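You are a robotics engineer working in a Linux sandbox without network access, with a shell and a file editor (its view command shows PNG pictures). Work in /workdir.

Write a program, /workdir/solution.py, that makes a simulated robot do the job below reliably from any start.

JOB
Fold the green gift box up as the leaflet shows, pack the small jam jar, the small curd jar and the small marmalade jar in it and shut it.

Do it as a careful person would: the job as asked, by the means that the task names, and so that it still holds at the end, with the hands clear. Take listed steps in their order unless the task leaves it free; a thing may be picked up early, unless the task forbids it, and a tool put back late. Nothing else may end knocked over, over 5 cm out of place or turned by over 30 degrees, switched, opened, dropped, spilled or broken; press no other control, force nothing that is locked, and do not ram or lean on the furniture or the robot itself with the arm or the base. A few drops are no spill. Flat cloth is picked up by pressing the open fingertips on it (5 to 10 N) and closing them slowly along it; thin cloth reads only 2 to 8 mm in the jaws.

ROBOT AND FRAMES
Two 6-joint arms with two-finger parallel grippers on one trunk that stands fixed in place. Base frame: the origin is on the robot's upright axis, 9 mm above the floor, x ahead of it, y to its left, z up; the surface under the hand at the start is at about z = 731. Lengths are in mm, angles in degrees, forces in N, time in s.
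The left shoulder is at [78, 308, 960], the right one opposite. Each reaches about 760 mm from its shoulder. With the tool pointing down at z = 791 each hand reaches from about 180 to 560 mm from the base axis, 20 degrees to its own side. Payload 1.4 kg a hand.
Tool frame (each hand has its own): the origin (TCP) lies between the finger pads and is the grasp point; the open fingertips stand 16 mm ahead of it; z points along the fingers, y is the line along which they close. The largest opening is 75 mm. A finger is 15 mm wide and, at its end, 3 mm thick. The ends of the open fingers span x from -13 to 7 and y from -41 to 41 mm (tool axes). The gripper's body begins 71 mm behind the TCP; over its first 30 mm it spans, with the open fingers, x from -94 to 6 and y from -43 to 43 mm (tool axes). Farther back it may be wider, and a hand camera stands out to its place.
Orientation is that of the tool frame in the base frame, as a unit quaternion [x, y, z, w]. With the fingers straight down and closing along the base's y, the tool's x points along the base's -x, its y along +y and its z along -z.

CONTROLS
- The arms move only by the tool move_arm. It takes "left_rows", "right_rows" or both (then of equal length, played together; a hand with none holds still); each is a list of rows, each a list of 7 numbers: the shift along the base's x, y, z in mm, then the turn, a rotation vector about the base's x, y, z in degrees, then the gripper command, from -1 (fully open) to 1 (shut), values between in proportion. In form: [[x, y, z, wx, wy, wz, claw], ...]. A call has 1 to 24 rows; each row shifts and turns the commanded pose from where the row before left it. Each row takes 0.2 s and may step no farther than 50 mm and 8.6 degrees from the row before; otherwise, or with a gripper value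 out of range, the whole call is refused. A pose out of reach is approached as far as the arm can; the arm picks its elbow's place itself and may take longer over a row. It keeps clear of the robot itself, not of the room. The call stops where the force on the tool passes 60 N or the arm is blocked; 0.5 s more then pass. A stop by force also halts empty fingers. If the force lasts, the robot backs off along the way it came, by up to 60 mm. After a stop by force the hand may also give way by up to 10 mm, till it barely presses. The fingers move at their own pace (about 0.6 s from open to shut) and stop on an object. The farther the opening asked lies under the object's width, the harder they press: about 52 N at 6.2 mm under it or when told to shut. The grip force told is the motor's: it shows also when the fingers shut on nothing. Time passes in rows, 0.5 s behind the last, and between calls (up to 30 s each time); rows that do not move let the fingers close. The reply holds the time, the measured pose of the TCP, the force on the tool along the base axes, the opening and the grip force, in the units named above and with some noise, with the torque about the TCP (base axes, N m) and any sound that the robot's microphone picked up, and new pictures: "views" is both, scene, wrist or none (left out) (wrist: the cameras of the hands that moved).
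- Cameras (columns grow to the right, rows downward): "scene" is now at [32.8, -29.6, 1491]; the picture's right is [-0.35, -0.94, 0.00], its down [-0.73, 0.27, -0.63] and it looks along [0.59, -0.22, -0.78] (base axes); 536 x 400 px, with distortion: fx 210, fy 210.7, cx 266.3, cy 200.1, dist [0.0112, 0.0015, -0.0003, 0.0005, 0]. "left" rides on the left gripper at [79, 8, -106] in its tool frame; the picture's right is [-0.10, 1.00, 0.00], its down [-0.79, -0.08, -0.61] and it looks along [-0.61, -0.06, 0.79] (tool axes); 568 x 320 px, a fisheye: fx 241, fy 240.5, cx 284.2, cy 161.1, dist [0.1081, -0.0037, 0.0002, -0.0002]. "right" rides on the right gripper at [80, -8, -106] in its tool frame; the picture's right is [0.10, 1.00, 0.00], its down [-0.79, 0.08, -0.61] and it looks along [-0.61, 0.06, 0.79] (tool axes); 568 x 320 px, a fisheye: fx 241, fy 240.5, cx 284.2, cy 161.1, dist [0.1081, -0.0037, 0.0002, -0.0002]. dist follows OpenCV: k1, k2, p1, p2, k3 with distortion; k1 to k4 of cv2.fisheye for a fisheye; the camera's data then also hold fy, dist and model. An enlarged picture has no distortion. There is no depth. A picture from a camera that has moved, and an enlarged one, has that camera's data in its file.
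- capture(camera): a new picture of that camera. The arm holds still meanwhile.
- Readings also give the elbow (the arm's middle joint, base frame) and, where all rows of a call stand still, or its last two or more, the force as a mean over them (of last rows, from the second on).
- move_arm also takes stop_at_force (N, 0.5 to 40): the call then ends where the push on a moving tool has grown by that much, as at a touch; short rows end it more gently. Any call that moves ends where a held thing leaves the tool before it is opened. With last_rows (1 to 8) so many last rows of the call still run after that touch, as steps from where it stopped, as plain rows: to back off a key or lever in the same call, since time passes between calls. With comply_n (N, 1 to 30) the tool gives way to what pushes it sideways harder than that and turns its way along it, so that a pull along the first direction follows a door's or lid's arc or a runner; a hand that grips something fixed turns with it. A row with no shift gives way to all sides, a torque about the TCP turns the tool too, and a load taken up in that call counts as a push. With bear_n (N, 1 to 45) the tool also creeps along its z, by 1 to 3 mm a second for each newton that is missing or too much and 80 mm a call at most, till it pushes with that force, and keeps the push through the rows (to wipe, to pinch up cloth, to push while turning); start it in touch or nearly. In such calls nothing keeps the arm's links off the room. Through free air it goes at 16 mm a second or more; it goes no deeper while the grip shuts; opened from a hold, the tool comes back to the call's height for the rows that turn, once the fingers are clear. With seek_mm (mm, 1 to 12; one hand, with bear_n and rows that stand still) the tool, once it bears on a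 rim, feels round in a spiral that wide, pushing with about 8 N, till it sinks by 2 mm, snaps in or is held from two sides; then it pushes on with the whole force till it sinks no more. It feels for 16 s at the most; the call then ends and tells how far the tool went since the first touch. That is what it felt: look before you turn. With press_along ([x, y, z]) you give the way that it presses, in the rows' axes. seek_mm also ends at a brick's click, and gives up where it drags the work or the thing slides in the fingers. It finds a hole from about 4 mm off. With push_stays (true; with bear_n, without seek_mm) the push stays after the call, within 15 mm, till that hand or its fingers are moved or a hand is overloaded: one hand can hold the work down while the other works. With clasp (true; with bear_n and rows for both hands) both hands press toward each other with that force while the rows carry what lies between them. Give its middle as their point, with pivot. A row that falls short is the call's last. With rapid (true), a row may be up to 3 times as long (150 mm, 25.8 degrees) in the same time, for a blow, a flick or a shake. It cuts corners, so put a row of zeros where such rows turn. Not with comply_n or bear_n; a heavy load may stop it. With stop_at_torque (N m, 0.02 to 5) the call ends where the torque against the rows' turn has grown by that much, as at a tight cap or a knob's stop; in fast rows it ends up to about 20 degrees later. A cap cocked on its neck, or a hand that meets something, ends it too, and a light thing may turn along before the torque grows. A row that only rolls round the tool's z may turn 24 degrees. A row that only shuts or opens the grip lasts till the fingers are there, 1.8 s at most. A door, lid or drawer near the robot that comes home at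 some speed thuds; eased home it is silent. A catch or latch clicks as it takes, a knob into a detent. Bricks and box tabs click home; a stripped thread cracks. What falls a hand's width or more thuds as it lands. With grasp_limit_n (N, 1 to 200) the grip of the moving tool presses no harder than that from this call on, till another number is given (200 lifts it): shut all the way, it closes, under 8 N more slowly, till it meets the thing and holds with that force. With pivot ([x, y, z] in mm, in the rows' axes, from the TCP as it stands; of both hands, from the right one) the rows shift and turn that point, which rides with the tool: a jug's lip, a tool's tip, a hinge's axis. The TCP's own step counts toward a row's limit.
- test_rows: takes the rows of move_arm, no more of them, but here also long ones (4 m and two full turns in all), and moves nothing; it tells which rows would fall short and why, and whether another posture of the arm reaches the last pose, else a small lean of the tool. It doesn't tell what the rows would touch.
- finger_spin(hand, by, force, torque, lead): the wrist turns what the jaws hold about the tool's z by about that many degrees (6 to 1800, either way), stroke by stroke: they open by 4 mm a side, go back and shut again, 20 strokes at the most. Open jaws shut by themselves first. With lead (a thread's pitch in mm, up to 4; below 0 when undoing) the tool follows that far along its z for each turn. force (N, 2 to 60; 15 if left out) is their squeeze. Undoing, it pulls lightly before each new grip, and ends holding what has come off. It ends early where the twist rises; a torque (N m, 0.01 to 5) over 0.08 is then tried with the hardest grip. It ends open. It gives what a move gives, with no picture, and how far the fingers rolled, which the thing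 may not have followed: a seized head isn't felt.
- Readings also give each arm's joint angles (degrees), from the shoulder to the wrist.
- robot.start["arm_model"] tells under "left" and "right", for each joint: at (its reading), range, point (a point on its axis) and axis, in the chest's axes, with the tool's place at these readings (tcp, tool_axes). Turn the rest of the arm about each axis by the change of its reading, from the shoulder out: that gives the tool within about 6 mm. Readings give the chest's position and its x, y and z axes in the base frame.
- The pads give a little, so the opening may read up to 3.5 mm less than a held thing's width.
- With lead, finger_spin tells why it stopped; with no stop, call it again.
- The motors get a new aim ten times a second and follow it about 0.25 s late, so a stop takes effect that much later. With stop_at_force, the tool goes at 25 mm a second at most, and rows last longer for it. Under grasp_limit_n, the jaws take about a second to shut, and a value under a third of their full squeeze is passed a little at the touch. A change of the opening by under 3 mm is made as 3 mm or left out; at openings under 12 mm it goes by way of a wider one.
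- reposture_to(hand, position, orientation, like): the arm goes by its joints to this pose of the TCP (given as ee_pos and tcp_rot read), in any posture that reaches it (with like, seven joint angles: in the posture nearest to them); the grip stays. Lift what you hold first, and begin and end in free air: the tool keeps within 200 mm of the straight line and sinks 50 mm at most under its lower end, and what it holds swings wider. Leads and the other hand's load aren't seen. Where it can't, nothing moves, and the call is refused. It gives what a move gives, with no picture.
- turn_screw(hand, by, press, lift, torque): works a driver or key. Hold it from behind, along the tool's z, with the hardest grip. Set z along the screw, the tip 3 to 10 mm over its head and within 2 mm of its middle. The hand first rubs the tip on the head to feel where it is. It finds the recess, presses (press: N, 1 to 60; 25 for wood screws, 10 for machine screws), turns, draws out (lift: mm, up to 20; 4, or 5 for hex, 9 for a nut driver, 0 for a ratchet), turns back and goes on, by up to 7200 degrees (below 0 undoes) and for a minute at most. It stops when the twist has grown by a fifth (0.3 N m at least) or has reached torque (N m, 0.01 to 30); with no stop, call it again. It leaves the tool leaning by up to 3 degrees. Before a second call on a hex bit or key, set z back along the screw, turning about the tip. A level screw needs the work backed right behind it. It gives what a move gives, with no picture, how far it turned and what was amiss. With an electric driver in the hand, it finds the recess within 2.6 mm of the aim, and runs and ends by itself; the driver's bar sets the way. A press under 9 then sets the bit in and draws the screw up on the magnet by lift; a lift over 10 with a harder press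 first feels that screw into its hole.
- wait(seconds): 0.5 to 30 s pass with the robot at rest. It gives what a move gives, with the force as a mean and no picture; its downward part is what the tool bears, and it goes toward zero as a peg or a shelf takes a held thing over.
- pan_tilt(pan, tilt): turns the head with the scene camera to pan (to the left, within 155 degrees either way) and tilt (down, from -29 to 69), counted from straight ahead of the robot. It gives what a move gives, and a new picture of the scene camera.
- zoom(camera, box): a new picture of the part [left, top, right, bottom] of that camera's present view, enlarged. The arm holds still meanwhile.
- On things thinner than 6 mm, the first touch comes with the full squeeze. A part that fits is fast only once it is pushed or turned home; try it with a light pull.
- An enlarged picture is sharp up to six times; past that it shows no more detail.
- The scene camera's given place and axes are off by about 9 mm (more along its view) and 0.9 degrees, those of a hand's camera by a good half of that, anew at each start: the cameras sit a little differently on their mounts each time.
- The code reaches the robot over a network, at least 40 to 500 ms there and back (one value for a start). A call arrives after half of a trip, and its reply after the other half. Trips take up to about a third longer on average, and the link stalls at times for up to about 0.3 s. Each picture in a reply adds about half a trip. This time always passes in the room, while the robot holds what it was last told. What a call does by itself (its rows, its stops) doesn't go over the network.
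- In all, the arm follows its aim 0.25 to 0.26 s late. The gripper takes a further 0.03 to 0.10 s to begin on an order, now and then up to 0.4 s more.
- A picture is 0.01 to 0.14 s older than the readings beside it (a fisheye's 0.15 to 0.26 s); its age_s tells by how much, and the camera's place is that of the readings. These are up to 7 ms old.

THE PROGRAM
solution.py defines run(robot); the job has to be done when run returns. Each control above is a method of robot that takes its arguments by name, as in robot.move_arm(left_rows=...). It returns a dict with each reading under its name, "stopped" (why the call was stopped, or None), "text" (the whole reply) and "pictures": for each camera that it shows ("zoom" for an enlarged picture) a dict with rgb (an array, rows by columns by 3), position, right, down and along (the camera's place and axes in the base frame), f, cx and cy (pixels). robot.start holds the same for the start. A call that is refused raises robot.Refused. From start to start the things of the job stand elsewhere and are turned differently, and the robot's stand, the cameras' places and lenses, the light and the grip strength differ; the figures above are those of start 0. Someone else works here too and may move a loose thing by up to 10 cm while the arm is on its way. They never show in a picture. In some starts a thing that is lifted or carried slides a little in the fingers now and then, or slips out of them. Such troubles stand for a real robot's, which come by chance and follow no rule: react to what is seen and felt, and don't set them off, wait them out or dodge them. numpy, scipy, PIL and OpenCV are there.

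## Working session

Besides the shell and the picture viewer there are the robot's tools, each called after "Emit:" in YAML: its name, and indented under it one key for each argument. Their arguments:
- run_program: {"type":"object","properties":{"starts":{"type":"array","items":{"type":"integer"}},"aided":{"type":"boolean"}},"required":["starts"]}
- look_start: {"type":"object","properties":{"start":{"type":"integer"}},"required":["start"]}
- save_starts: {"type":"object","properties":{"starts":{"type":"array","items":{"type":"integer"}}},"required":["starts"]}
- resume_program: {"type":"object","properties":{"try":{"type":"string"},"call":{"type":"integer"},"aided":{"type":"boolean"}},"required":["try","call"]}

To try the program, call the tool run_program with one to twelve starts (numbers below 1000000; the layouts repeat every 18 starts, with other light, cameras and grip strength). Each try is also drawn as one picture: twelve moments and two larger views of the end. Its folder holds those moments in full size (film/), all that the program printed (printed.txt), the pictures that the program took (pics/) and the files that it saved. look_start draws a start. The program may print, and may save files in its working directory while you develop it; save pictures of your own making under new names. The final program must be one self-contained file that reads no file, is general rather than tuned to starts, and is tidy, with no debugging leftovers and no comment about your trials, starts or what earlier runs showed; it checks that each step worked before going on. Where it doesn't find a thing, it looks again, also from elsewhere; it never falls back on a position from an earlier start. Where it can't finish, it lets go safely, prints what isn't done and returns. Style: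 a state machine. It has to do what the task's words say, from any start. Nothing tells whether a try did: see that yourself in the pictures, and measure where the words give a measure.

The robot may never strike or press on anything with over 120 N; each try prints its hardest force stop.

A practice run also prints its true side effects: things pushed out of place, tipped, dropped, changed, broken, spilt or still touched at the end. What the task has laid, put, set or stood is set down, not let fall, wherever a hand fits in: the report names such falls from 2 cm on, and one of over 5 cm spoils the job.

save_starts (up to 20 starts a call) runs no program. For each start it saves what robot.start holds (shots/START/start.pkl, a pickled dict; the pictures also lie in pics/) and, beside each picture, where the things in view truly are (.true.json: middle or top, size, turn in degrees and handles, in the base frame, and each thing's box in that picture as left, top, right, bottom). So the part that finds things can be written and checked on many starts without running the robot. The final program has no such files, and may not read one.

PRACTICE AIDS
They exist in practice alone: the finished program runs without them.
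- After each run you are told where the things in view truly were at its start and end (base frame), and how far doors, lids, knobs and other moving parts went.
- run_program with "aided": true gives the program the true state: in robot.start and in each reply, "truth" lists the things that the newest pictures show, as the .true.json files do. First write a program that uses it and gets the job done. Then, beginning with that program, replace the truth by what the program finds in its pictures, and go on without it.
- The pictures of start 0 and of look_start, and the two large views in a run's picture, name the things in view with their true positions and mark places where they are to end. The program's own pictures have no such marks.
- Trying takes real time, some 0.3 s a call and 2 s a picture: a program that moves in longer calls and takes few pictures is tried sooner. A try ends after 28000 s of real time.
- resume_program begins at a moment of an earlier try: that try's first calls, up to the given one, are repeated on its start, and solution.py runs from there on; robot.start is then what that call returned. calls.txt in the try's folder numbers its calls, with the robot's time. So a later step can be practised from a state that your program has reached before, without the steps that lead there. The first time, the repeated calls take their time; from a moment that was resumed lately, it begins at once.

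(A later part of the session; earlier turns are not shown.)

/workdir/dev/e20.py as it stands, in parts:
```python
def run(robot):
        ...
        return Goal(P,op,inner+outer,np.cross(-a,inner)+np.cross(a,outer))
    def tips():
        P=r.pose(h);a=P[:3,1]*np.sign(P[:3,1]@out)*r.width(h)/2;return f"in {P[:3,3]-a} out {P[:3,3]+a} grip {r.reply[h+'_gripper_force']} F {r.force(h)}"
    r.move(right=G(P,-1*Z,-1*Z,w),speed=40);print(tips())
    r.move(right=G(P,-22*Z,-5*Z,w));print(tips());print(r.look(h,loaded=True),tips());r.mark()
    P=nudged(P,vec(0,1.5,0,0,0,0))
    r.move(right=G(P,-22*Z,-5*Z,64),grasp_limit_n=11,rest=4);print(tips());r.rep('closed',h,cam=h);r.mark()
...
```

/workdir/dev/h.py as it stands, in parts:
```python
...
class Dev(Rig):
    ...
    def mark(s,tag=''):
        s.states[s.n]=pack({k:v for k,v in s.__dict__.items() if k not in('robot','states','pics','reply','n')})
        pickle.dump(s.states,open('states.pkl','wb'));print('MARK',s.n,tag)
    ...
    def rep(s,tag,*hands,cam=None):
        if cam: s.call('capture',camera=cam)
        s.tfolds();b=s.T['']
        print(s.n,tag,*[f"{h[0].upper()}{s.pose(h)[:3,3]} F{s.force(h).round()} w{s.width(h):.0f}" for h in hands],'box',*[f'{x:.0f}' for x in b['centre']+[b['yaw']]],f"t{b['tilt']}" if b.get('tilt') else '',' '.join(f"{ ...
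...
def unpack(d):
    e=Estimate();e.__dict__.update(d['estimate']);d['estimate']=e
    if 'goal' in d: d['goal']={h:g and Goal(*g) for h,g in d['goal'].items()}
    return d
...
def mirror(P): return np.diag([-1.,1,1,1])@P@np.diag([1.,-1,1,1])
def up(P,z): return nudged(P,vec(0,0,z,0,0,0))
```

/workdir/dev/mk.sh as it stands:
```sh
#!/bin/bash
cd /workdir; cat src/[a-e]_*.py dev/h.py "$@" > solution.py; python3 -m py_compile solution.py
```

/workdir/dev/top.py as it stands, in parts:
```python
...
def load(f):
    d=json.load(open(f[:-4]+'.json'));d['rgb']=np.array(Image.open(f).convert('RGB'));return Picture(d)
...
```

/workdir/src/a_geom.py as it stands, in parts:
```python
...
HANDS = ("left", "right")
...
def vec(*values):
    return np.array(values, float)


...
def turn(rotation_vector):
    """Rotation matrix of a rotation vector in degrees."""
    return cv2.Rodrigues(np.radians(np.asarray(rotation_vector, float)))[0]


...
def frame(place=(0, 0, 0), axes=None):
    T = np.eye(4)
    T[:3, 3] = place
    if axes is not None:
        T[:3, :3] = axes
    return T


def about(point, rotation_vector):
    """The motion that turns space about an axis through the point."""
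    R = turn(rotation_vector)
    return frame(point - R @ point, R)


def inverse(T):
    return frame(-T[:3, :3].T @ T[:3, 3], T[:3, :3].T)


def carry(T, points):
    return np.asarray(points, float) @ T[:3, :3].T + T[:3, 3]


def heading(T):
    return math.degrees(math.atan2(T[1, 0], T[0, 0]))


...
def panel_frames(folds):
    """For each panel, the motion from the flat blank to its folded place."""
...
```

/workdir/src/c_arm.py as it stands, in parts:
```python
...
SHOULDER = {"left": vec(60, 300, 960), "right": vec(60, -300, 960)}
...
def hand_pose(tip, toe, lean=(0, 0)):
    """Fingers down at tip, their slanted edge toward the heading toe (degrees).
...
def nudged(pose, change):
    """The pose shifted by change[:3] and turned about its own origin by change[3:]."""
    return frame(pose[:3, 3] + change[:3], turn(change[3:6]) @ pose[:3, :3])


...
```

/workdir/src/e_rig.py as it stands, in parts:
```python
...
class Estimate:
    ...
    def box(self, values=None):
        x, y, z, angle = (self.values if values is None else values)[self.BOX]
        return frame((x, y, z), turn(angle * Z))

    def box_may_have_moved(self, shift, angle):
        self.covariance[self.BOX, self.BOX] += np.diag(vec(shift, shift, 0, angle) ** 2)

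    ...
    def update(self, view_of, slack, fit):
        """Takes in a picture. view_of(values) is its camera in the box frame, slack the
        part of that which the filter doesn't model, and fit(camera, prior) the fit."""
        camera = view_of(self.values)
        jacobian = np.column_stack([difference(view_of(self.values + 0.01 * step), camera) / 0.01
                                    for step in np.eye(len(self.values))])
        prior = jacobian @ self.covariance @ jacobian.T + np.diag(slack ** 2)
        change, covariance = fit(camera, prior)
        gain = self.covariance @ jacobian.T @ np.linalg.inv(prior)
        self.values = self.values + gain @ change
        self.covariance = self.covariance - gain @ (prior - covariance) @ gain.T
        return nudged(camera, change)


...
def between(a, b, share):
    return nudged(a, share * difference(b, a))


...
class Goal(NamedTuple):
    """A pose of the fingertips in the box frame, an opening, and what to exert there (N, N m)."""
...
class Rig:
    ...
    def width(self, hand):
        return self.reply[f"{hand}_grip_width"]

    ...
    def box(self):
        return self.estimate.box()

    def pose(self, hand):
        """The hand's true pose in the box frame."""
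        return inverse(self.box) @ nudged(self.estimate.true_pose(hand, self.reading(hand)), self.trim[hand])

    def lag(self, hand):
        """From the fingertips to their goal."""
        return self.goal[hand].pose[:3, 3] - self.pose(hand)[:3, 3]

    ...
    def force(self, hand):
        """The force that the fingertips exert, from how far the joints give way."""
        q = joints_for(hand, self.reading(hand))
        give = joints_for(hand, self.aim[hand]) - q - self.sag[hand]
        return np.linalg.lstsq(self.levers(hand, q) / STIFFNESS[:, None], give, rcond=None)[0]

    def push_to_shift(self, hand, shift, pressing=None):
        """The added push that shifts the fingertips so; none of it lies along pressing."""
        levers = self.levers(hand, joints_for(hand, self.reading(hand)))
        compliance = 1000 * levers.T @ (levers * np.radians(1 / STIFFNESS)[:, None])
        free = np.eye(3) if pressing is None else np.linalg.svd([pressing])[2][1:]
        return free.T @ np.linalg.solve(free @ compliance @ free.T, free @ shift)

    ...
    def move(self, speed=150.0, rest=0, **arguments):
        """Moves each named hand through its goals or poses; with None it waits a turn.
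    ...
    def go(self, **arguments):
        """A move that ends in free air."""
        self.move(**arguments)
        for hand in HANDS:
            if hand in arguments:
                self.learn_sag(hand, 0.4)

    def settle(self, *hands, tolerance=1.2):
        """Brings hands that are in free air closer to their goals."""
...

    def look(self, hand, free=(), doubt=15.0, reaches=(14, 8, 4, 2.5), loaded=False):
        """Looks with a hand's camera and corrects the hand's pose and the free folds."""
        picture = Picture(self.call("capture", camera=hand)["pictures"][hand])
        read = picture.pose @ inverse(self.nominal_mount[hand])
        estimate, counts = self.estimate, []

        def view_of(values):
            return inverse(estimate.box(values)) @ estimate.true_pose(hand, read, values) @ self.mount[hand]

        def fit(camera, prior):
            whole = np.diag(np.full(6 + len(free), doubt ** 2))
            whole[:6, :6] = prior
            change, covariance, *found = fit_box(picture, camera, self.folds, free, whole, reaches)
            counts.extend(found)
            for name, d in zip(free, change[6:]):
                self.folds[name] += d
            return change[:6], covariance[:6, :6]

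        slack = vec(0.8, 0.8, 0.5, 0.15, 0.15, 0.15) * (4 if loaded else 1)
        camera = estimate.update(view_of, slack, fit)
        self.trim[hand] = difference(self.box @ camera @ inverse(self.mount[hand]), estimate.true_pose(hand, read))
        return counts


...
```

```bash
cd /workdir; python3 - <<'EOF'
s=open('src/e_rig.py').read()
s=s.replace('''    def look(self, hand''','''    def relax(self, *hands):
        """Takes all load off the hands where they are."""
        self.move(**{hand: self.pose(hand) for hand in hands})

    def expect_box(self, place, shift, angle):
        """The box is about to be at place, give or take shift and angle."""
        self.estimate.values[[0, 1, 3]] = *place[:2, 3], heading(place)
        self.estimate.box_may_have_moved(shift, angle)

    def look(self, hand''')
open('src/e_rig.py','w').write(s)
EOF
cat > dev/ops.py <<'EOF'
def M(hand,P): return P if hand=='right' else mirror(P)
OTHER={'left':'right','right':'left'}
WIDE=(30,20,12,6,3)
def easy(hand,tip,extra=0):
    """world pose with the fingertips at tip, comfortable for the arm"""
    tip=np.asarray(tip,float);d=tip[:2]-SHOULDER[hand][:2];far=np.linalg.norm(d);d=d/far
    lean=-d*np.clip((far-430)/4+extra,0,60)+vec(np.clip((290-tip[0])/1.7,0,40),0)
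    return hand_pose(tip,math.degrees(math.atan2(d[1],d[0])),lean)
def rest_pose(r,h): return inverse(r.box)@hand_pose([320,330 if h=='left' else -330,r.box[2,3]+180],0)
def place(r,x,y,yaw): return frame((x,y,r.box[2,3]),turn(yaw*Z))
def panel(r,name,angle): return panel_frames({**r.folds,name:angle})[name]
def cage(r,corner,B1):
    B0=r.box
    def P(h,t,off,z):
        c=vec(*corner[h]);p=carry(between(B0,B1,t),[*(c+off*np.sign(c)),z])
        return inverse(r.box)@easy(h,p)
    r.go(**{h:[Goal(P(h,0,14,80),0),P(h,0,14,12)] for h in HANDS});print(r.look('left'),r.look('right'));r.settle(*HANDS,tolerance=3)
    r.move(**{h:Goal(P(h,0,14,0),push=-1.5*Z) for h in HANDS},speed=60)
    push={h:-1.5*Z for h in HANDS}
    n=math.ceil(max(np.linalg.norm(P(h,1,6,0)[:3,3]-P(h,0,6,0)[:3,3]) for h in HANDS)/25)
    for t in [0,*np.linspace(0,1,n+1)[1:],1]:
        goals={h:P(h,t,5,0) for h in HANDS}
        drag={h:goals[h][:3,3]-r.pose(h)[:3,3] for h in HANDS}
        r.move(**{h:Goal(goals[h],push=push[h]+1.5*drag[h]*(1,1,0)/max(6,np.linalg.norm(drag[h]))) for h in HANDS},speed=80)
        for h in HANDS: push[h]=push[h]+0.5*r.push_to_shift(h,r.lag(h),Z)
        print('  lag',*[r.lag(h) for h in HANDS],'push',*push.values())
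    r.relax(*HANDS)
    r.go(**{h:[up(r.pose(h),15),up(r.pose(h),100)] for h in HANDS});r.expect_box(B1,10,4)
    print(r.look('left',reaches=WIDE),r.look('right',reaches=WIDE),r.box[:3,3],heading(r.box));r.rep('caged')
def crack(r,h,name,edge,out,toe,top,w=74):
    """edge: a point on the free edge of the flat blank"""
    axis=np.cross(out,Z);edge=vec(*edge,0);P=about(edge+3*out,-2.4*axis)@hand_pose(edge+(3-w/2)*out,toe)
    r.go(**{h:[Goal(up(P,70),w),up(P,12)]});print(r.look(h));r.settle(h)
    def G(P,inner,outer,op):
        a=P[:3,1]*np.sign(P[:3,1]@out)*w/2000
        return Goal(P,op,inner+outer,np.cross(a,outer-inner))
    r.move(**{h:[G(P,-Z,-Z,w),G(P,-20*Z,-5*Z,w)]},speed=80)
    P=nudged(P,np.r_[-1.5*out,0,0,0])
    r.move(**{h:G(P,-20*Z,-5*Z,62)},grasp_limit_n=12,rest=3);print('  width',r.width(h))
    pivot=edge-(w-3)*out+3*Z
    r.move(**{h:[G(about(pivot,a*axis)@P,-20*Z,3*Z,58) for a in (4,*np.arange(10,top+1,5))]},speed=80);r.rep('cracked',h,cam=h)
    Q=about(pivot,top*axis)@P
    r.move(**{h:G(Q,-10*Z,0*Z,75)},rest=1)
    r.go(**{h:[Q,nudged(Q,np.r_[-25*Q[:3,2],0,0,0]),up(P,100)]},grasp_limit_n=200)
EOF
cat > dev/e21.py <<'EOF'
def run(robot):
    r=Dev(robot,('027_start10',68))
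    cage(r,{'right':(137.3,52.2),'left':(-137.3,-52.2)},place(r,420,-50,-135));r.mark()
    r.go(left=rest_pose(r,'left'))
    crack(r,'right','front',(40,-114.4),-Y,180,55)
    r.folds['front']=25;print(r.look('right',free=['front']),r.folds['front']);r.rep('free','right');r.mark()
EOF
dev/mk.sh dev/ops.py dev/e21.py
```

```text
(no output)
```

Emit:
resume_program:
  try: "027_start10"
  call: 68
  aided: true

```text
start 10: the program ran to its end; ended at 135 s after 28 calls; force stops 0; side effects: none; picture: runs/030_start10/film.png
truly, at the start (base frame, mm): green gift box middle [378.0, 13.0, 750.0], turned -66.0 degrees; small jam jar middle [547.0, 221.0, 768.0], turned -179.0 degrees; green gift box inside top [381.0, 14.0, 751.0], turned -66.0 degrees; small curd jar middle [448.0, 307.0, 768.0], turned 30.0 degrees; small marmalade jar middle [609.0, -188.0, 768.0], turned 60.0 degrees; green gift box right front ear middle [350.0, -124.0, 750.0], turned to -0.0 degrees (shut 90.0, open 0.0); green gift box front wall middle [302.0, -22.0, 750.0], turned to 0.0 degrees (shut 90.0, open 0.0); green gift box right outer wall middle [429.0, -101.0, 750.0], turned to -0.0 degrees (shut 90.0, open 0.0); green gift box right wall top middle [444.0, -133.0, 750.0], turned to -0.0 degrees (shut 90.0, open 0.0); green gift box right inner wall middle [458.0, -164.0, 750.0], turned to -0.0 degrees (shut 90.0, open 0.0); green gift box right back ear middle [498.0, -56.0, 750.0], turned to 0.0 degrees (shut 90.0, open 0.0); green gift box left front ear middle [257.0, 81.0, 750.0], turned to -0.0 degrees (shut 90.0, open 0.0); green gift box back wall middle [454.0, 47.0, 750.0], turned to -0.0 degrees (shut 90.0, open 0.0); green gift box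 left outer wall middle [326.0, 126.0, 750.0], turned to -0.0 degrees (shut 90.0, open 0.0); green gift box left wall top middle [312.0, 158.0, 750.0], turned to -0.0 degrees (shut 90.0, open 0.0); green gift box left back ear middle [406.0, 149.0, 750.0], turned to 0.0 degrees (shut 90.0, open 0.0)
truly, at the end (base frame, mm): green gift box middle [428.0, -53.0, 750.0], turned -138.0 degrees; small jam jar middle [500.0, 449.0, 768.0], turned -150.0 degrees; green gift box inside top [431.0, -56.0, 751.0], turned -138.0 degrees; small curd jar middle [418.0, 444.0, 768.0], turned 31.0 degrees; small marmalade jar middle [460.0, -416.0, 768.0], turned -8.0 degrees; green gift box front wall middle [373.0, 8.0, 754.0], turned to 8.7 degrees (shut 90.0, open 0.0); green gift box right front ear middle [290.0, -68.0, 754.0], turned to 0.0 degrees (shut 90.0, open 0.0); green gift box right outer wall middle [335.0, -137.0, 750.0], turned to 0.1 degrees (shut 90.0, open 0.0); green gift box right wall top middle [309.0, -160.0, 750.0], turned to 0.0 degrees (shut 90.0, open 0.0); green gift box left front ear middle [458.0, 82.0, 754.0], turned to 0.2 degrees (shut 90.0, open 0.0); green gift box back wall middle [484.0, -115.0, 750.0], turned to -0.0 degrees (shut 90.0, open 0.0); green gift box right inner wall middle [284.0, -183.0, 750.0], turned to 0.0 degrees (shut 90.0, open 0.0); green gift box right back ear middle [399.0, -189.0, 750.0], turned to 0.5 degrees (shut 90.0, open 0.0); green gift box left outer wall middle [521.0, 30.0, 750.0], turned to 0.1 degrees (shut 90.0, open 0.0); green gift box left wall top middle [547.0, 54.0, 750.0], turned to 0.1 degrees (shut 90.0, open 0.0); green gift box left back ear middle [566.0, -39.0, 750.0], turned to 0.1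 degrees (shut 90.0, open 0.0)
truly, parts that move: green gift box right front ear turns from 90 (shut) to 0 (open) degrees: -0 at the start, -0 to -0 on the way, 0 at the end; green gift box front wall turns from 90 (shut) to 0 (open) degrees: 0 at the start, 0 to 8.7 on the way, 8.7 at the end; green gift box right outer wall turns from 90 (shut) to 0 (open) degrees: -0 at the start, -0 to 0.1 on the way, 0.1 at the end; green gift box right wall top turns from 90 (shut) to 0 (open) degrees: -0 at the start, -0 to -0 on the way, 0 at the end; green gift box right inner wall turns from 90 (shut) to 0 (open) degrees: -0 at the start, -0 to -0 on the way, 0 at the end; green gift box right back ear turns from 90 (shut) to 0 (open) degrees: 0 at the start, 0 to 0.5 on the way, 0.5 at the end; green gift box left front ear turns from 90 (shut) to 0 (open) degrees: -0 at the start, -0 to 0.2 on the way, 0.2 at the end; green gift box back wall turns from 90 (shut) to 0 (open) degrees: -0 at the start, -0 to -0 on the way, -0 at the end
[231, 377] [130, 249]
  lag [6.6 7.6 0.1] [ 0.9 -0.3  0.2] push [ 0.5  0.4 -1.5] [ 0.1 -0.  -1.5]
  lag [-2.2 -6.2  0.5] [-2.3 -4.1 -0.1] push [ 0.4  0.  -1.5] [-0.2 -0.3 -1.5]
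  lag [-1.8 -4.8  0.5] [-1.2 -1.9 -0. ] push [ 0.3 -0.2 -1.5] [-0.3 -0.4 -1.5]
  lag [-1.  -2.5  0.5] [ 0.5 -1.5  0. ] push [ 0.3 -0.4 -1.5] [-0.3 -0.5 -1.5]
  lag [ 2.4 -1.2  0.4] [ 2.6 -6.3 -0.1] push [ 0.5 -0.5 -1.5] [-0.1 -0.8 -1.5]
  lag [7.1 8.7 0.3] [ 3.6 -6.5  0.2] push [ 1.  -0.  -1.5] [ 0.1 -1.2 -1.5]
  lag [21.7 25.2  0.2] [ 0.5 -3.5  0.1] push [ 2.5  1.3 -1.5] [ 0.1 -1.4 -1.5]
  lag [ -9.4 -13.8  -1.1] [-6.1 12.2 -0.2] push [ 1.9  0.6 -1.5] [-0.3 -0.7 -1.5]
[256, 268] [266, 397] [426.9 -54.2 748.4] -138.13373050101305
85 caged box 428 -54 750 -138  
MARK 85 
[133, 228]
  width 71.5
93 cracked R[ 40.4 -61.2  24.3] F[ -0.  -2. -14.] w59 box 428 -53 750 -138  front=9
[220, 274] 9.595209179603463
96 free R[ 39.4 -78.6  96.2] F[-0. -0.  1.] w75 box 428 -53 750 -138  front=9
MARK 96
```

```bash
cd /workdir; python3 - <<'EOF'
s=open('dev/ops.py').read()
s=s.replace("G(P,-20*Z,-5*Z,62)},grasp_limit_n=12,rest=3);print('  width',r.width(h))","G(P,-20*Z,-5*Z,0)},grasp_limit_n=12,rest=3);print('  width',r.width(h))")
s=s.replace("""    r.move(**{h:[G(about(pivot,a*axis)@P,-20*Z,3*Z,58) for a in (4,*np.arange(10,top+1,5))]},speed=80);r.rep('cracked',h,cam=h)
""","""    def tips():
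        P=r.pose(h);a=P[:3,1]*np.sign(P[:3,1]@out)*r.width(h)/2;return f"in {P[:3,3]-a} out {P[:3,3]+a} grip {r.reply[h+'_gripper_force']} w {r.width(h)}"
    for a in np.arange(5,top+1,10):
        r.move(**{h:G(about(pivot,a*axis)@P,-20*Z,3*Z,0)},speed=80);r.rep('cracked',h,cam=h);print(tips())
""")
open('dev/ops.py','w').write(s)
EOF
cat > dev/e21.py <<'EOF'
def run(robot):
    r=Dev(robot,('030_start10',85))
    r.go(left=rest_pose(r,'left'))
    crack(r,'right','front',(40,-114.4),-Y,180,55)
    r.folds['front']=25;print(r.look('right',free=['front']),r.folds['front']);r.rep('free','right');r.mark()
EOF
dev/mk.sh dev/ops.py dev/e21.py
```

```text
(no output)
```

Emit:
resume_program:
  try: "030_start10"
  call: 85
  aided: true

```text
start 10: the program ran to its end; ended at 144 s after 23 calls; force stops 0; side effects: none; picture: runs/031_start10/film.png
truly, at the start (base frame, mm): green gift box middle [378.0, 13.0, 750.0], turned -66.0 degrees; small jam jar middle [547.0, 221.0, 768.0], turned -179.0 degrees; green gift box inside top [381.0, 14.0, 751.0], turned -66.0 degrees; small curd jar middle [448.0, 307.0, 768.0], turned 30.0 degrees; small marmalade jar middle [609.0, -188.0, 768.0], turned 60.0 degrees; green gift box right front ear middle [350.0, -124.0, 750.0], turned to -0.0 degrees (shut 90.0, open 0.0); green gift box front wall middle [302.0, -22.0, 750.0], turned to 0.0 degrees (shut 90.0, open 0.0); green gift box right outer wall middle [429.0, -101.0, 750.0], turned to -0.0 degrees (shut 90.0, open 0.0); green gift box right wall top middle [444.0, -133.0, 750.0], turned to -0.0 degrees (shut 90.0, open 0.0); green gift box right inner wall middle [458.0, -164.0, 750.0], turned to -0.0 degrees (shut 90.0, open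 0.0); green gift box right back ear middle [498.0, -56.0, 750.0], turned to 0.0 degrees (shut 90.0, open 0.0); green gift box left front ear middle [257.0, 81.0, 750.0], turned to -0.0 degrees (shut 90.0, open 0.0); green gift box back wall middle [454.0, 47.0, 750.0], turned to -0.0 degrees (shut 90.0, open 0.0); green gift box left outer wall middle [326.0, 126.0, 750.0], turned to -0.0 degrees (shut 90.0, open 0.0); green gift box left wall top middle [312.0, 158.0, 750.0], turned to -0.0 degrees (shut 90.0, open 0.0); green gift box left back ear middle [406.0, 149.0, 750.0], turned to 0.0 degrees (shut 90.0, open 0.0)
truly, at the end (base frame, mm): green gift box middle [424.0, -50.0, 750.0], turned -138.0 degrees; small jam jar middle [500.0, 449.0, 768.0], turned -150.0 degrees; green gift box inside top [426.0, -53.0, 751.0], turned -138.0 degrees; small curd jar middle [418.0, 444.0, 768.0], turned 31.0 degrees; small marmalade jar middle [460.0, -416.0, 768.0], turned -8.0 degrees; green gift box front wall middle [369.0, 12.0, 753.0], turned to 6.2 degrees (shut 90.0, open 0.0); green gift box right front ear middle [286.0, -64.0, 753.0], turned to 0.0 degrees (shut 90.0, open 0.0); green gift box right outer wall middle [330.0, -133.0, 750.0], turned to 0.0 degrees (shut 90.0, open 0.0); green gift box right wall top middle [304.0, -156.0, 750.0], turned to 0.0 degrees (shut 90.0, open 0.0); green gift box left front ear middle [454.0, 86.0, 753.0], turned to 0.2 degrees (shut 90.0, open 0.0); green gift box back wall middle [479.0, -112.0, 750.0], turned to -0.0 degrees (shut 90.0, open 0.0); green gift box right inner wall middle [279.0, -178.0, 750.0], turned to 0.0 degrees (shut 90.0, open 0.0); green gift box right back ear middle [394.0, -186.0, 750.0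], turned to 0.5 degrees (shut 90.0, open 0.0); green gift box left outer wall middle [517.0, 33.0, 750.0], turned to 0.2 degrees (shut 90.0, open 0.0); green gift box left wall top middle [543.0, 56.0, 750.0], turned to 0.1 degrees (shut 90.0, open 0.0); green gift box left back ear middle [562.0, -36.0, 750.0], turned to 0.0 degrees (shut 90.0, open 0.0)
truly, parts that move: green gift box right front ear turns from 90 (shut) to 0 (open) degrees: -0 at the start, -0 to -0 on the way, 0 at the end; green gift box front wall turns from 90 (shut) to 0 (open) degrees: 0 at the start, 0 to 15.6 on the way, 6.2 at the end; green gift box right outer wall turns from 90 (shut) to 0 (open) degrees: -0 at the start, -0 to -0 on the way, 0 at the end; green gift box right wall top turns from 90 (shut) to 0 (open) degrees: -0 at the start, -0 to -0 on the way, 0 at the end; green gift box right inner wall turns from 90 (shut) to 0 (open) degrees: -0 at the start, -0 to -0 on the way, 0 at the end; green gift box right back ear turns from 90 (shut) to 0 (open) degrees: 0 at the start, 0 to 0.5 on the way, 0.5 at the end; green gift box left front ear turns from 90 (shut) to 0 (open) degrees: -0 at the start, -0 to 0.2 on the way, 0.2 at the end; green gift box back wall turns from 90 (shut) to 0 (open) degrees: -0 at the start, -0 to -0 on the way, -0 at the end
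[133, 228]
  width 70.1
95 cracked R[ 39.7 -79.6   2. ] F[  0.  -4. -16.] w70 box 427 -53 750 -138  front=5
in [ 39.8 -44.6   0.6] out [  39.5 -114.6    3.4] grip 9.8 w 70.1
97 cracked R[ 39.1 -78.5   8. ] F[ -0.  -4. -15.] w67 box 428 -53 750 -138  front=16
in [ 39.2 -45.7   1. ] out [  38.9 -111.4   14.9] grip 9.6 w 67.2
99 cracked R[ 38.1 -72.8  11.2] F[ -0.  -4. -14.] w52 box 428 -52 750 -138  front=6
in [ 38.  -48.7   1.6] out [ 38.3 -96.9  20.8] grip 0.1 w 51.9
101 cracked R[ 37.2 -63.6   5.1] F[  0.  -3. -11.] w12 box 424 -47 750 -139  front=6
in [ 37.1 -58.4   2.1] out [ 37.3 -68.8   8.1] grip 0.0 w 12.0
103 cracked R[ 36.7 -60.5   1.3] F[ 0. -1. -9.] w0 box 423 -45 750 -139  front=6
in [ 36.7 -60.5   1.3] out [ 36.7 -60.5   1.3] grip 1.2 w 0.0
105 cracked R[ 36.8 -57.9   1.4] F[ 1.  0. -9.] w0 box 423 -45 750 -139  front=6
in [ 36.8 -57.9   1.4] out [ 36.8 -57.9   1.4] grip 1.7 w 0.0
[203, 276] 8.15822909988696
108 free R[ 37.9 -76.4  96.6] F[-0.  0.  1.] w75 box 424 -50 750 -138  front=6
MARK 108
```

```bash
cd /workdir; python3 - <<'EOF'
s=open('dev/ops.py').read()
a=s.index('    r.move(**{h:[G(P,-Z,-Z,w)');b=s.index("    r.go(**{h:[Q,nudged(Q")
s=s[:a]+'''    def tips():
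        P=r.pose(h);a=P[:3,1]*np.sign(P[:3,1]@out)*r.width(h)/2;return f"in {P[:3,3]-a} out {P[:3,3]+a} grip {r.reply[h+'_gripper_force']} w {r.width(h)} F {r.force(h)}"
    r.move(**{h:[G(P,-Z,-Z,w),G(P,-32*Z-2*out,-4*Z,w)]},speed=100);print(tips())
    P=nudged(P,np.r_[-1.5*out,0,0,0])
    r.move(**{h:G(P,-32*Z-5*out,-4*Z,0)},grasp_limit_n=20,rest=2);print(tips())
    pivot=edge-(w-3)*out+3*Z
    for a in (10,25,40,top):
        r.move(**{h:[G(about(pivot,b*axis)@P,-35*Z-5*out,4*Z,0) for b in (a-7,a)]},speed=100);print(tips())
    r.rep('cracked',h,cam=h)
    Q=about(pivot,top*axis)@P
    r.move(**{h:G(Q,-10*Z,0*Z,75)},rest=1)
'''+s[b:]
open('dev/ops.py','w').write(s)
EOF
dev/mk.sh dev/ops.py dev/e21.py
```

```text
(no output)
```

Emit:
resume_program:
  try: "030_start10"
  call: 85
  aided: true

```text
start 10: the program ran to its end; ended at 139 s after 14 calls; force stops 0; side effects: none; picture: runs/032_start10/film.png
truly, at the start (base frame, mm): green gift box middle [378.0, 13.0, 750.0], turned -66.0 degrees; small jam jar middle [547.0, 221.0, 768.0], turned -179.0 degrees; green gift box inside top [381.0, 14.0, 751.0], turned -66.0 degrees; small curd jar middle [448.0, 307.0, 768.0], turned 30.0 degrees; small marmalade jar middle [609.0, -188.0, 768.0], turned 60.0 degrees; green gift box right front ear middle [350.0, -124.0, 750.0], turned to -0.0 degrees (shut 90.0, open 0.0); green gift box front wall middle [302.0, -22.0, 750.0], turned to 0.0 degrees (shut 90.0, open 0.0); green gift box right outer wall middle [429.0, -101.0, 750.0], turned to -0.0 degrees (shut 90.0, open 0.0); green gift box right wall top middle [444.0, -133.0, 750.0], turned to -0.0 degrees (shut 90.0, open 0.0); green gift box right inner wall middle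 [458.0, -164.0, 750.0], turned to -0.0 degrees (shut 90.0, open 0.0); green gift box right back ear middle [498.0, -56.0, 750.0], turned to 0.0 degrees (shut 90.0, open 0.0); green gift box left front ear middle [257.0, 81.0, 750.0], turned to -0.0 degrees (shut 90.0, open 0.0); green gift box back wall middle [454.0, 47.0, 750.0], turned to -0.0 degrees (shut 90.0, open 0.0); green gift box left outer wall middle [326.0, 126.0, 750.0], turned to -0.0 degrees (shut 90.0, open 0.0); green gift box left wall top middle [312.0, 158.0, 750.0], turned to -0.0 degrees (shut 90.0, open 0.0); green gift box left back ear middle [406.0, 149.0, 750.0], turned to 0.0 degrees (shut 90.0, open 0.0)
truly, at the end (base frame, mm): green gift box middle [428.0, -54.0, 750.0], turned -138.0 degrees; small jam jar middle [500.0, 449.0, 768.0], turned -150.0 degrees; green gift box inside top [431.0, -57.0, 751.0], turned -138.0 degrees; small curd jar middle [418.0, 444.0, 768.0], turned 31.0 degrees; small marmalade jar middle [460.0, -416.0, 768.0], turned -8.0 degrees; green gift box front wall middle [375.0, 5.0, 763.0], turned to 25.6 degrees (shut 90.0, open 0.0); green gift box right front ear middle [292.0, -72.0, 763.0], turned to 0.0 degrees (shut 90.0, open 0.0); green gift box right outer wall middle [336.0, -138.0, 750.0], turned to 0.1 degrees (shut 90.0, open 0.0); green gift box left front ear middle [459.0, 79.0, 763.0], turned to 0.2 degrees (shut 90.0, open 0.0); green gift box right wall top middle [310.0, -162.0, 750.0], turned to 0.0 degrees (shut 90.0, open 0.0); green gift box back wall middle [484.0, -116.0, 750.0], turned to -0.0 degrees (shut 90.0, open 0.0); green gift box right inner wall middle [285.0, -184.0, 750.0], turned to 0.0 degrees (shut 90.0, open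 0.0); green gift box right back ear middle [400.0, -190.0, 750.0], turned to 0.5 degrees (shut 90.0, open 0.0); green gift box left outer wall middle [521.0, 29.0, 750.0], turned to 0.1 degrees (shut 90.0, open 0.0); green gift box left wall top middle [547.0, 53.0, 750.0], turned to 0.1 degrees (shut 90.0, open 0.0); green gift box left back ear middle [567.0, -40.0, 750.0], turned to 0.0 degrees (shut 90.0, open 0.0)
truly, parts that move: green gift box right front ear turns from 90 (shut) to 0 (open) degrees: -0 at the start, -0 to -0 on the way, 0 at the end; green gift box front wall turns from 90 (shut) to 0 (open) degrees: 0 at the start, 0 to 54.6 on the way, 25.6 at the end; green gift box right outer wall turns from 90 (shut) to 0 (open) degrees: -0 at the start, -0 to 0.1 on the way, 0.1 at the end; green gift box right wall top turns from 90 (shut) to 0 (open) degrees: -0 at the start, -0 to -0 on the way, 0 at the end; green gift box right inner wall turns from 90 (shut) to 0 (open) degrees: -0 at the start, -0 to -0 on the way, 0 at the end; green gift box right back ear turns from 90 (shut) to 0 (open) degrees: 0 at the start, 0 to 0.5 on the way, 0.5 at the end; green gift box left front ear turns from 90 (shut) to 0 (open) degrees: -0 at the start, -0 to 0.2 on the way, 0.2 at the end; green gift box back wall turns from 90 (shut) to 0 (open) degrees: -0 at the start, -0 to -0 on the way, -0 at the end
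[134, 227]
in [ 46.6 -41.9  -5.6] out [  46.3 -115.5   -8.4] grip 0.0 w 73.6 F [  0.4  -3.  -32.4]
in [ 45.5 -41.5  -5.5] out [  45.2 -112.5   -8.6] grip 16.6 w 71.0 F [  0.3  -0.1 -32.5]
in [ 43.7 -40.8  -1.2] out [  43.3 -111.     6.1] grip 17.0 w 70.6 F [ -0.   -2.  -28.2]
in [ 41.3 -39.2  -0.3] out [  41.2 -104.    24.2] grip 17.2 w 69.3 F [ -0.6  -1.1 -28.2]
in [ 40.9 -45.9  -0.2] out [ 41.1 -94.7  36.1] grip 11.0 w 60.9 F [ -0.5   1.3 -26.9]
in [ 40.5 -45.9  -1. ] out [ 41.2 -82.7  45. ] grip 16.6 w 58.9 F [ -0.7   3.3 -27. ]
96 cracked R[ 40.9 -64.3  22. ] F[ -1.   3. -27.] w59 box 428 -53 750 -138  front=55
[214, 268] 26.199935861150983
99 free R[ 39.4 -78.9  96.5] F[-0. -0.  1.] w75 box 428 -54 750 -138  front=26
MARK 99
```

```bash
cd /workdir; cat >> dev/ops.py <<'EOF'
def back_off(P,d): return P@frame((0,0,-d))
def front_grip(h,a,opening=None,down=0,torque=0):
    H=vec(-30 if h=='left' else 30,-51.5,1.5)
    P=about(H,-(a-90)*X)@M(h,hand_pose([30,-51.5,44.5],180,(10,0)))
    return Goal(P,opening,-down*Z,np.cross((H-P[:3,3])/1000,-down*Z)-torque*X)
def fold_front(r,h,B1,B2,top=155):
    a=max(r.folds['front'],28);P=front_grip(h,a).pose
    r.go(**{h:[Goal(up(back_off(P,40),80),24),back_off(P,40)]});print(r.look(h,free=['front'],doubt=3),r.folds['front']);r.settle(h)
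    r.go(**{h:P},speed=60);r.rep('at',h,cam=h)
    r.move(**{h:Goal(P,0)},grasp_limit_n=30,rest=2);r.rep('pinched',h)
    r.move(**{h:[front_grip(h,b,None,7,.3) for b in np.linspace(a+10,90,6)]},speed=100);r.rep('up',h,cam=h);r.mark()
    B0=r.box
    for t in (.5,1):
        r.expect_box(between(B0,B1,t),8,3);r.move(**{h:front_grip(h,90,None,2,.3)},speed=120)
    r.rep('turned',h,cam=h)
    for b in (120,140,top):
        r.move(**{h:[front_grip(h,c,None,7,.4) for c in (b-10,b)]},speed=100);r.rep('over',h,cam=h)
    r.move(**{h:[front_grip(h,c,None,5,0) for c in np.linspace(top-10,90,6)]},speed=100);r.rep('back',h,cam=h)
    r.expect_box(B2,8,3);r.move(**{h:front_grip(h,88,None,1,0)},speed=120);r.folds['front']=88
    print(r.look(h,free=['front'],doubt=4,reaches=WIDE),r.folds['front'],r.box[:3,3],heading(r.box));r.rep('home',h);r.mark()
EOF
cat > dev/e22.py <<'EOF'
def run(robot):
    r=Dev(robot,('032_start10',99))
    r.go(right=rest_pose(r,'right'))
    fold_front(r,'left',place(r,400,20,-25),place(r,400,0,-90))
    r.move(left=Goal(r.pose('left'),30),rest=2);r.rep('open','left',cam='left')
EOF
dev/mk.sh dev/ops.py dev/e22.py
```

```text
(no output)
```

Emit:
resume_program:
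  try: "032_start10"
  call: 99
  aided: true

```text
start 10: the program crashed; ended at 149 s after 4 calls; force stops 0; side effects: none; picture: runs/033_start10/film.png
truly, at the start (base frame, mm): green gift box middle [378.0, 13.0, 750.0], turned -66.0 degrees; small jam jar middle [547.0, 221.0, 768.0], turned -179.0 degrees; green gift box inside top [381.0, 14.0, 751.0], turned -66.0 degrees; small curd jar middle [448.0, 307.0, 768.0], turned 30.0 degrees; small marmalade jar middle [609.0, -188.0, 768.0], turned 60.0 degrees; green gift box right front ear middle [350.0, -124.0, 750.0], turned to -0.0 degrees (shut 90.0, open 0.0); green gift box front wall middle [302.0, -22.0, 750.0], turned to 0.0 degrees (shut 90.0, open 0.0); green gift box right outer wall middle [429.0, -101.0, 750.0], turned to -0.0 degrees (shut 90.0, open 0.0); green gift box right wall top middle [444.0, -133.0, 750.0], turned to -0.0 degrees (shut 90.0, open 0.0); green gift box right inner wall middle [458.0, -164.0, 750.0], turned to -0.0 degrees (shut 90.0, open 0.0); green gift box right back ear middle [498.0, -56.0, 750.0], turned to 0.0 degrees (shut 90.0, open 0.0); green gift box left front ear middle [257.0, 81.0, 750.0], turned to -0.0 degrees (shut 90.0, open 0.0); green gift box back wall middle [454.0, 47.0, 750.0], turned to -0.0 degrees (shut 90.0, open 0.0); green gift box left outer wall middle [326.0, 126.0, 750.0], turned to -0.0 degrees (shut 90.0, open 0.0); green gift box left wall top middle [312.0, 158.0, 750.0], turned to -0.0 degrees (shut 90.0, open 0.0); green gift box left back ear middle [406.0, 149.0, 750.0], turned to 0.0 degrees (shut 90.0, open 0.0)
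truly, at the end (base frame, mm): green gift box middle [428.0, -54.0, 750.0], turned -138.0 degrees; small jam jar middle [500.0, 449.0, 768.0], turned -150.0 degrees; green gift box inside top [431.0, -57.0, 751.0], turned -138.0 degrees; small curd jar middle [418.0, 444.0, 768.0], turned 31.0 degrees; small marmalade jar middle [460.0, -416.0, 768.0], turned -8.0 degrees; green gift box front wall middle [375.0, 5.0, 763.0], turned to 25.6 degrees (shut 90.0, open 0.0); green gift box left front ear middle [459.0, 79.0, 763.0], turned to 0.2 degrees (shut 90.0, open 0.0); green gift box right front ear middle [292.0, -72.0, 763.0], turned to 0.0 degrees (shut 90.0, open 0.0); green gift box left outer wall middle [521.0, 29.0, 750.0], turned to 0.1 degrees (shut 90.0, open 0.0); green gift box left wall top middle [547.0, 53.0, 750.0], turned to 0.1 degrees (shut 90.0, open 0.0); green gift box left inner wall middle [572.0, 75.0, 750.0], turned to 0.0 degrees (shut 90.0, open 0.0); green gift box right outer wall middle [336.0, -138.0, 750.0], turned to 0.1 degrees (shut 90.0, open 0.0); green gift box back wall middle [484.0, -116.0, 750.0], turned to -0.0 degrees (shut 90.0, open 0.0); green gift box left back ear middle [567.0, -40.0, 750.0], turned to 0.0 degrees (shut 90.0, open 0.0); green gift box right inner wall middle [285.0, -184.0, 750.0], turned to 0.0 degrees (shut 90.0, open 0.0); green gift box right wall top middle [310.0, -162.0, 750.0], turned to 0.0 degrees (shut 90.0, open 0.0)
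truly, parts that move: green gift box right front ear turns from 90 (shut) to 0 (open) degrees: -0 at the start, -0 to -0 on the way, 0 at the end; green gift box front wall turns from 90 (shut) to 0 (open) degrees: 0 at the start, 0 to 54.6 on the way, 25.6 at the end; green gift box right outer wall turns from 90 (shut) to 0 (open) degrees: -0 at the start, -0 to 0.1 on the way, 0.1 at the end; green gift box right wall top turns from 90 (shut) to 0 (open) degrees: -0 at the start, -0 to -0 on the way, 0 at the end; green gift box right inner wall turns from 90 (shut) to 0 (open) degrees: -0 at the start, -0 to -0 on the way, 0 at the end; green gift box right back ear turns from 90 (shut) to 0 (open) degrees: 0 at the start, 0 to 0.5 on the way, 0.5 at the end; green gift box left front ear turns from 90 (shut) to 0 (open) degrees: -0 at the start, -0 to 0.2 on the way, 0.2 at the end; green gift box back wall turns from 90 (shut) to 0 (open) degrees: -0 at the start, -0 to -0 on the way, -0 at the end
Traceback (most recent call last):
  File "solution.py", line 826, in run
    fold_front(r,'left',place(r,400,20,-25),place(r,400,0,-90))
    ~~~~~~~~~~^^^^^^^^^^^^^^^^^^^^^^^^^^^^^^^^^^^^^^^^^^^^^^^^^
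  File "solution.py", line 810, in fold_front
    r.go(**{h:[Goal(up(back_off(P,40),80),24),back_off(P,40)]});print(r.look(h,free=['front'],doubt=3),r.folds['front']);r.settle(h)
                                                                      ~~~~~~^^^^^^^^^^^^^^^^^^^^^^^^^^
  File "solution.py", line 685, in look
    camera = estimate.update(view_of, slack, fit)
  File "solution.py", line 502, in update
    change, covariance = fit(camera, prior)
                         ~~~^^^^^^^^^^^^^^^
  File "solution.py", line 678, in fit
    change, covariance, *found = fit_box(picture, camera, self.folds, free, whole, reaches)
                                 ~~~~~~~^^^^^^^^^^^^^^^^^^^^^^^^^^^^^^^^^^^^^^^^^^^^^^^^^^^
  File "solution.py", line 425, in fit_box
    root = np.linalg.cholesky(prior)
numpy.linalg.LinAlgError: Matrix is not positive definite
```

```bash
cd /workdir; python3 - <<'EOF'
s=open('src/e_rig.py').read()
s=s.replace("""        self.covariance = self.covariance - gain @ (prior - covariance) @ gain.T
""","""        covariance = self.covariance - gain @ (prior - covariance) @ gain.T
        self.covariance = (covariance + covariance.T) / 2
""")
open('src/e_rig.py','w').write(s)
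s=open('dev/h.py').read()
s=s.replace("e.__dict__.update(d['estimate']);","e.__dict__.update(d['estimate']);w,V=np.linalg.eigh((e.covariance+e.covariance.T)/2);e.covariance=V*np.maximum(w,1e-3)@V.T;")
open('dev/h.py','w').write(s)
EOF
python3 -c "
import pickle,numpy as np
S=pickle.load(open('/workdir/runs/032_start10/states.pkl','rb'))[99];C=S['estimate']['covariance'];print(abs(C-C.T).max(),np.linalg.eigvalsh((C+C.T)/2)[:3]);print(S['estimate']['values'].round(1))"
dev/mk.sh dev/ops.py dev/e22.py
```

```text
2.4175106361212784e-14 [0.00022485 0.00027478 0.00060556]
[ 4.273e+02 -5.400e+01  7.484e+02 -1.382e+02 -6.000e-01  0.000e+00
 -1.000e-01 -2.400e+00 -1.000e+00  4.000e+00  4.000e-01  4.000e-01
  5.000e-01 -1.500e+00 -1.000e-01 -2.000e-01 -7.100e+00  8.000e-01
  2.100e+00  2.000e-01 -3.000e-01 -2.000e-01  3.000e-01  1.000e-01
  3.000e-01 -2.700e+00  1.400e+00  4.000e-01  2.000e-01  4.000e-01
  4.000e-01 -3.000e-01  3.000e-01 -5.000e-01 -7.300e+00  1.700e+00
  6.000e-01  0.000e+00 -6.000e-01  1.000e-01  0.000e+00  0.000e+00
  0.000e+00  0.000e+00  0.000e+00  0.000e+00]
```

Emit:
resume_program:
  try: "032_start10"
  call: 99
  aided: true

```text
start 10: the program crashed; ended at 149 s after 4 calls; force stops 0; side effects: none; picture: runs/034_start10/film.png
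truly, at the start (base frame, mm): green gift box middle [378.0, 13.0, 750.0], turned -66.0 degrees; small jam jar middle [547.0, 221.0, 768.0], turned -179.0 degrees; green gift box inside top [381.0, 14.0, 751.0], turned -66.0 degrees; small curd jar middle [448.0, 307.0, 768.0], turned 30.0 degrees; small marmalade jar middle [609.0, -188.0, 768.0], turned 60.0 degrees; green gift box right front ear middle [350.0, -124.0, 750.0], turned to -0.0 degrees (shut 90.0, open 0.0); green gift box front wall middle [302.0, -22.0, 750.0], turned to 0.0 degrees (shut 90.0, open 0.0); green gift box right outer wall middle [429.0, -101.0, 750.0], turned to -0.0 degrees (shut 90.0, open 0.0); green gift box right wall top middle [444.0, -133.0, 750.0], turned to -0.0 degrees (shut 90.0, open 0.0); green gift box right inner wall middle [458.0, -164.0, 750.0], turned to -0.0 degrees (shut 90.0, open 0.0); green gift box right back ear middle [498.0, -56.0, 750.0], turned to 0.0 degrees (shut 90.0, open 0.0); green gift box left front ear middle [257.0, 81.0, 750.0], turned to -0.0 degrees (shut 90.0, open 0.0); green gift box back wall middle [454.0, 47.0, 750.0], turned to -0.0 degrees (shut 90.0, open 0.0); green gift box left outer wall middle [326.0, 126.0, 750.0], turned to -0.0 degrees (shut 90.0, open 0.0); green gift box left wall top middle [312.0, 158.0, 750.0], turned to -0.0 degrees (shut 90.0, open 0.0); green gift box left back ear middle [406.0, 149.0, 750.0], turned to 0.0 degrees (shut 90.0, open 0.0)
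truly, at the end (base frame, mm): green gift box middle [428.0, -54.0, 750.0], turned -138.0 degrees; small jam jar middle [500.0, 449.0, 768.0], turned -150.0 degrees; green gift box inside top [431.0, -57.0, 751.0], turned -138.0 degrees; small curd jar middle [418.0, 444.0, 768.0], turned 31.0 degrees; small marmalade jar middle [460.0, -416.0, 768.0], turned -8.0 degrees; green gift box front wall middle [375.0, 5.0, 763.0], turned to 25.6 degrees (shut 90.0, open 0.0); green gift box left front ear middle [459.0, 79.0, 763.0], turned to 0.2 degrees (shut 90.0, open 0.0); green gift box right front ear middle [292.0, -72.0, 763.0], turned to 0.0 degrees (shut 90.0, open 0.0); green gift box left outer wall middle [521.0, 29.0, 750.0], turned to 0.1 degrees (shut 90.0, open 0.0); green gift box left wall top middle [547.0, 53.0, 750.0], turned to 0.1 degrees (shut 90.0, open 0.0); green gift box left inner wall middle [572.0, 75.0, 750.0], turned to 0.0 degrees (shut 90.0, open 0.0); green gift box right outer wall middle [336.0, -138.0, 750.0], turned to 0.1 degrees (shut 90.0, open 0.0); green gift box back wall middle [484.0, -116.0, 750.0], turned to -0.0 degrees (shut 90.0, open 0.0); green gift box left back ear middle [567.0, -40.0, 750.0], turned to 0.0 degrees (shut 90.0, open 0.0); green gift box right inner wall middle [285.0, -184.0, 750.0], turned to 0.0 degrees (shut 90.0, open 0.0); green gift box right wall top middle [310.0, -162.0, 750.0], turned to 0.0 degrees (shut 90.0, open 0.0)
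truly, parts that move: green gift box right front ear turns from 90 (shut) to 0 (open) degrees: -0 at the start, -0 to -0 on the way, 0 at the end; green gift box front wall turns from 90 (shut) to 0 (open) degrees: 0 at the start, 0 to 25.6 on the way, 25.6 at the end; green gift box right outer wall turns from 90 (shut) to 0 (open) degrees: -0 at the start, -0 to 0.1 on the way, 0.1 at the end; green gift box right wall top turns from 90 (shut) to 0 (open) degrees: -0 at the start, -0 to -0 on the way, 0 at the end; green gift box right inner wall turns from 90 (shut) to 0 (open) degrees: -0 at the start, -0 to -0 on the way, 0 at the end; green gift box right back ear turns from 90 (shut) to 0 (open) degrees: 0 at the start, 0 to 0.5 on the way, 0.5 at the end; green gift box left front ear turns from 90 (shut) to 0 (open) degrees: -0 at the start, -0 to 0.2 on the way, 0.2 at the end; green gift box back wall turns from 90 (shut) to 0 (open) degrees: -0 at the start, -0 to -0 on the way, -0 at the end
Traceback (most recent call last):
  File "solution.py", line 827, in run
    fold_front(r,'left',place(r,400,20,-25),place(r,400,0,-90))
    ~~~~~~~~~~^^^^^^^^^^^^^^^^^^^^^^^^^^^^^^^^^^^^^^^^^^^^^^^^^
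  File "solution.py", line 811, in fold_front
    r.go(**{h:[Goal(up(back_off(P,40),80),24),back_off(P,40)]});print(r.look(h,free=['front'],doubt=3),r.folds['front']);r.settle(h)
                                                                      ~~~~~~^^^^^^^^^^^^^^^^^^^^^^^^^^
  File "solution.py", line 686, in look
    camera = estimate.update(view_of, slack, fit)
  File "solution.py", line 502, in update
    change, covariance = fit(camera, prior)
                         ~~~^^^^^^^^^^^^^^^
  File "solution.py", line 679, in fit
    change, covariance, *found = fit_box(picture, camera, self.folds, free, whole, reaches)
                                 ~~~~~~~^^^^^^^^^^^^^^^^^^^^^^^^^^^^^^^^^^^^^^^^^^^^^^^^^^^
  File "solution.py", line 425, in fit_box
    root = np.linalg.cholesky(prior)
numpy.linalg.LinAlgError: Matrix is not positive definite
```

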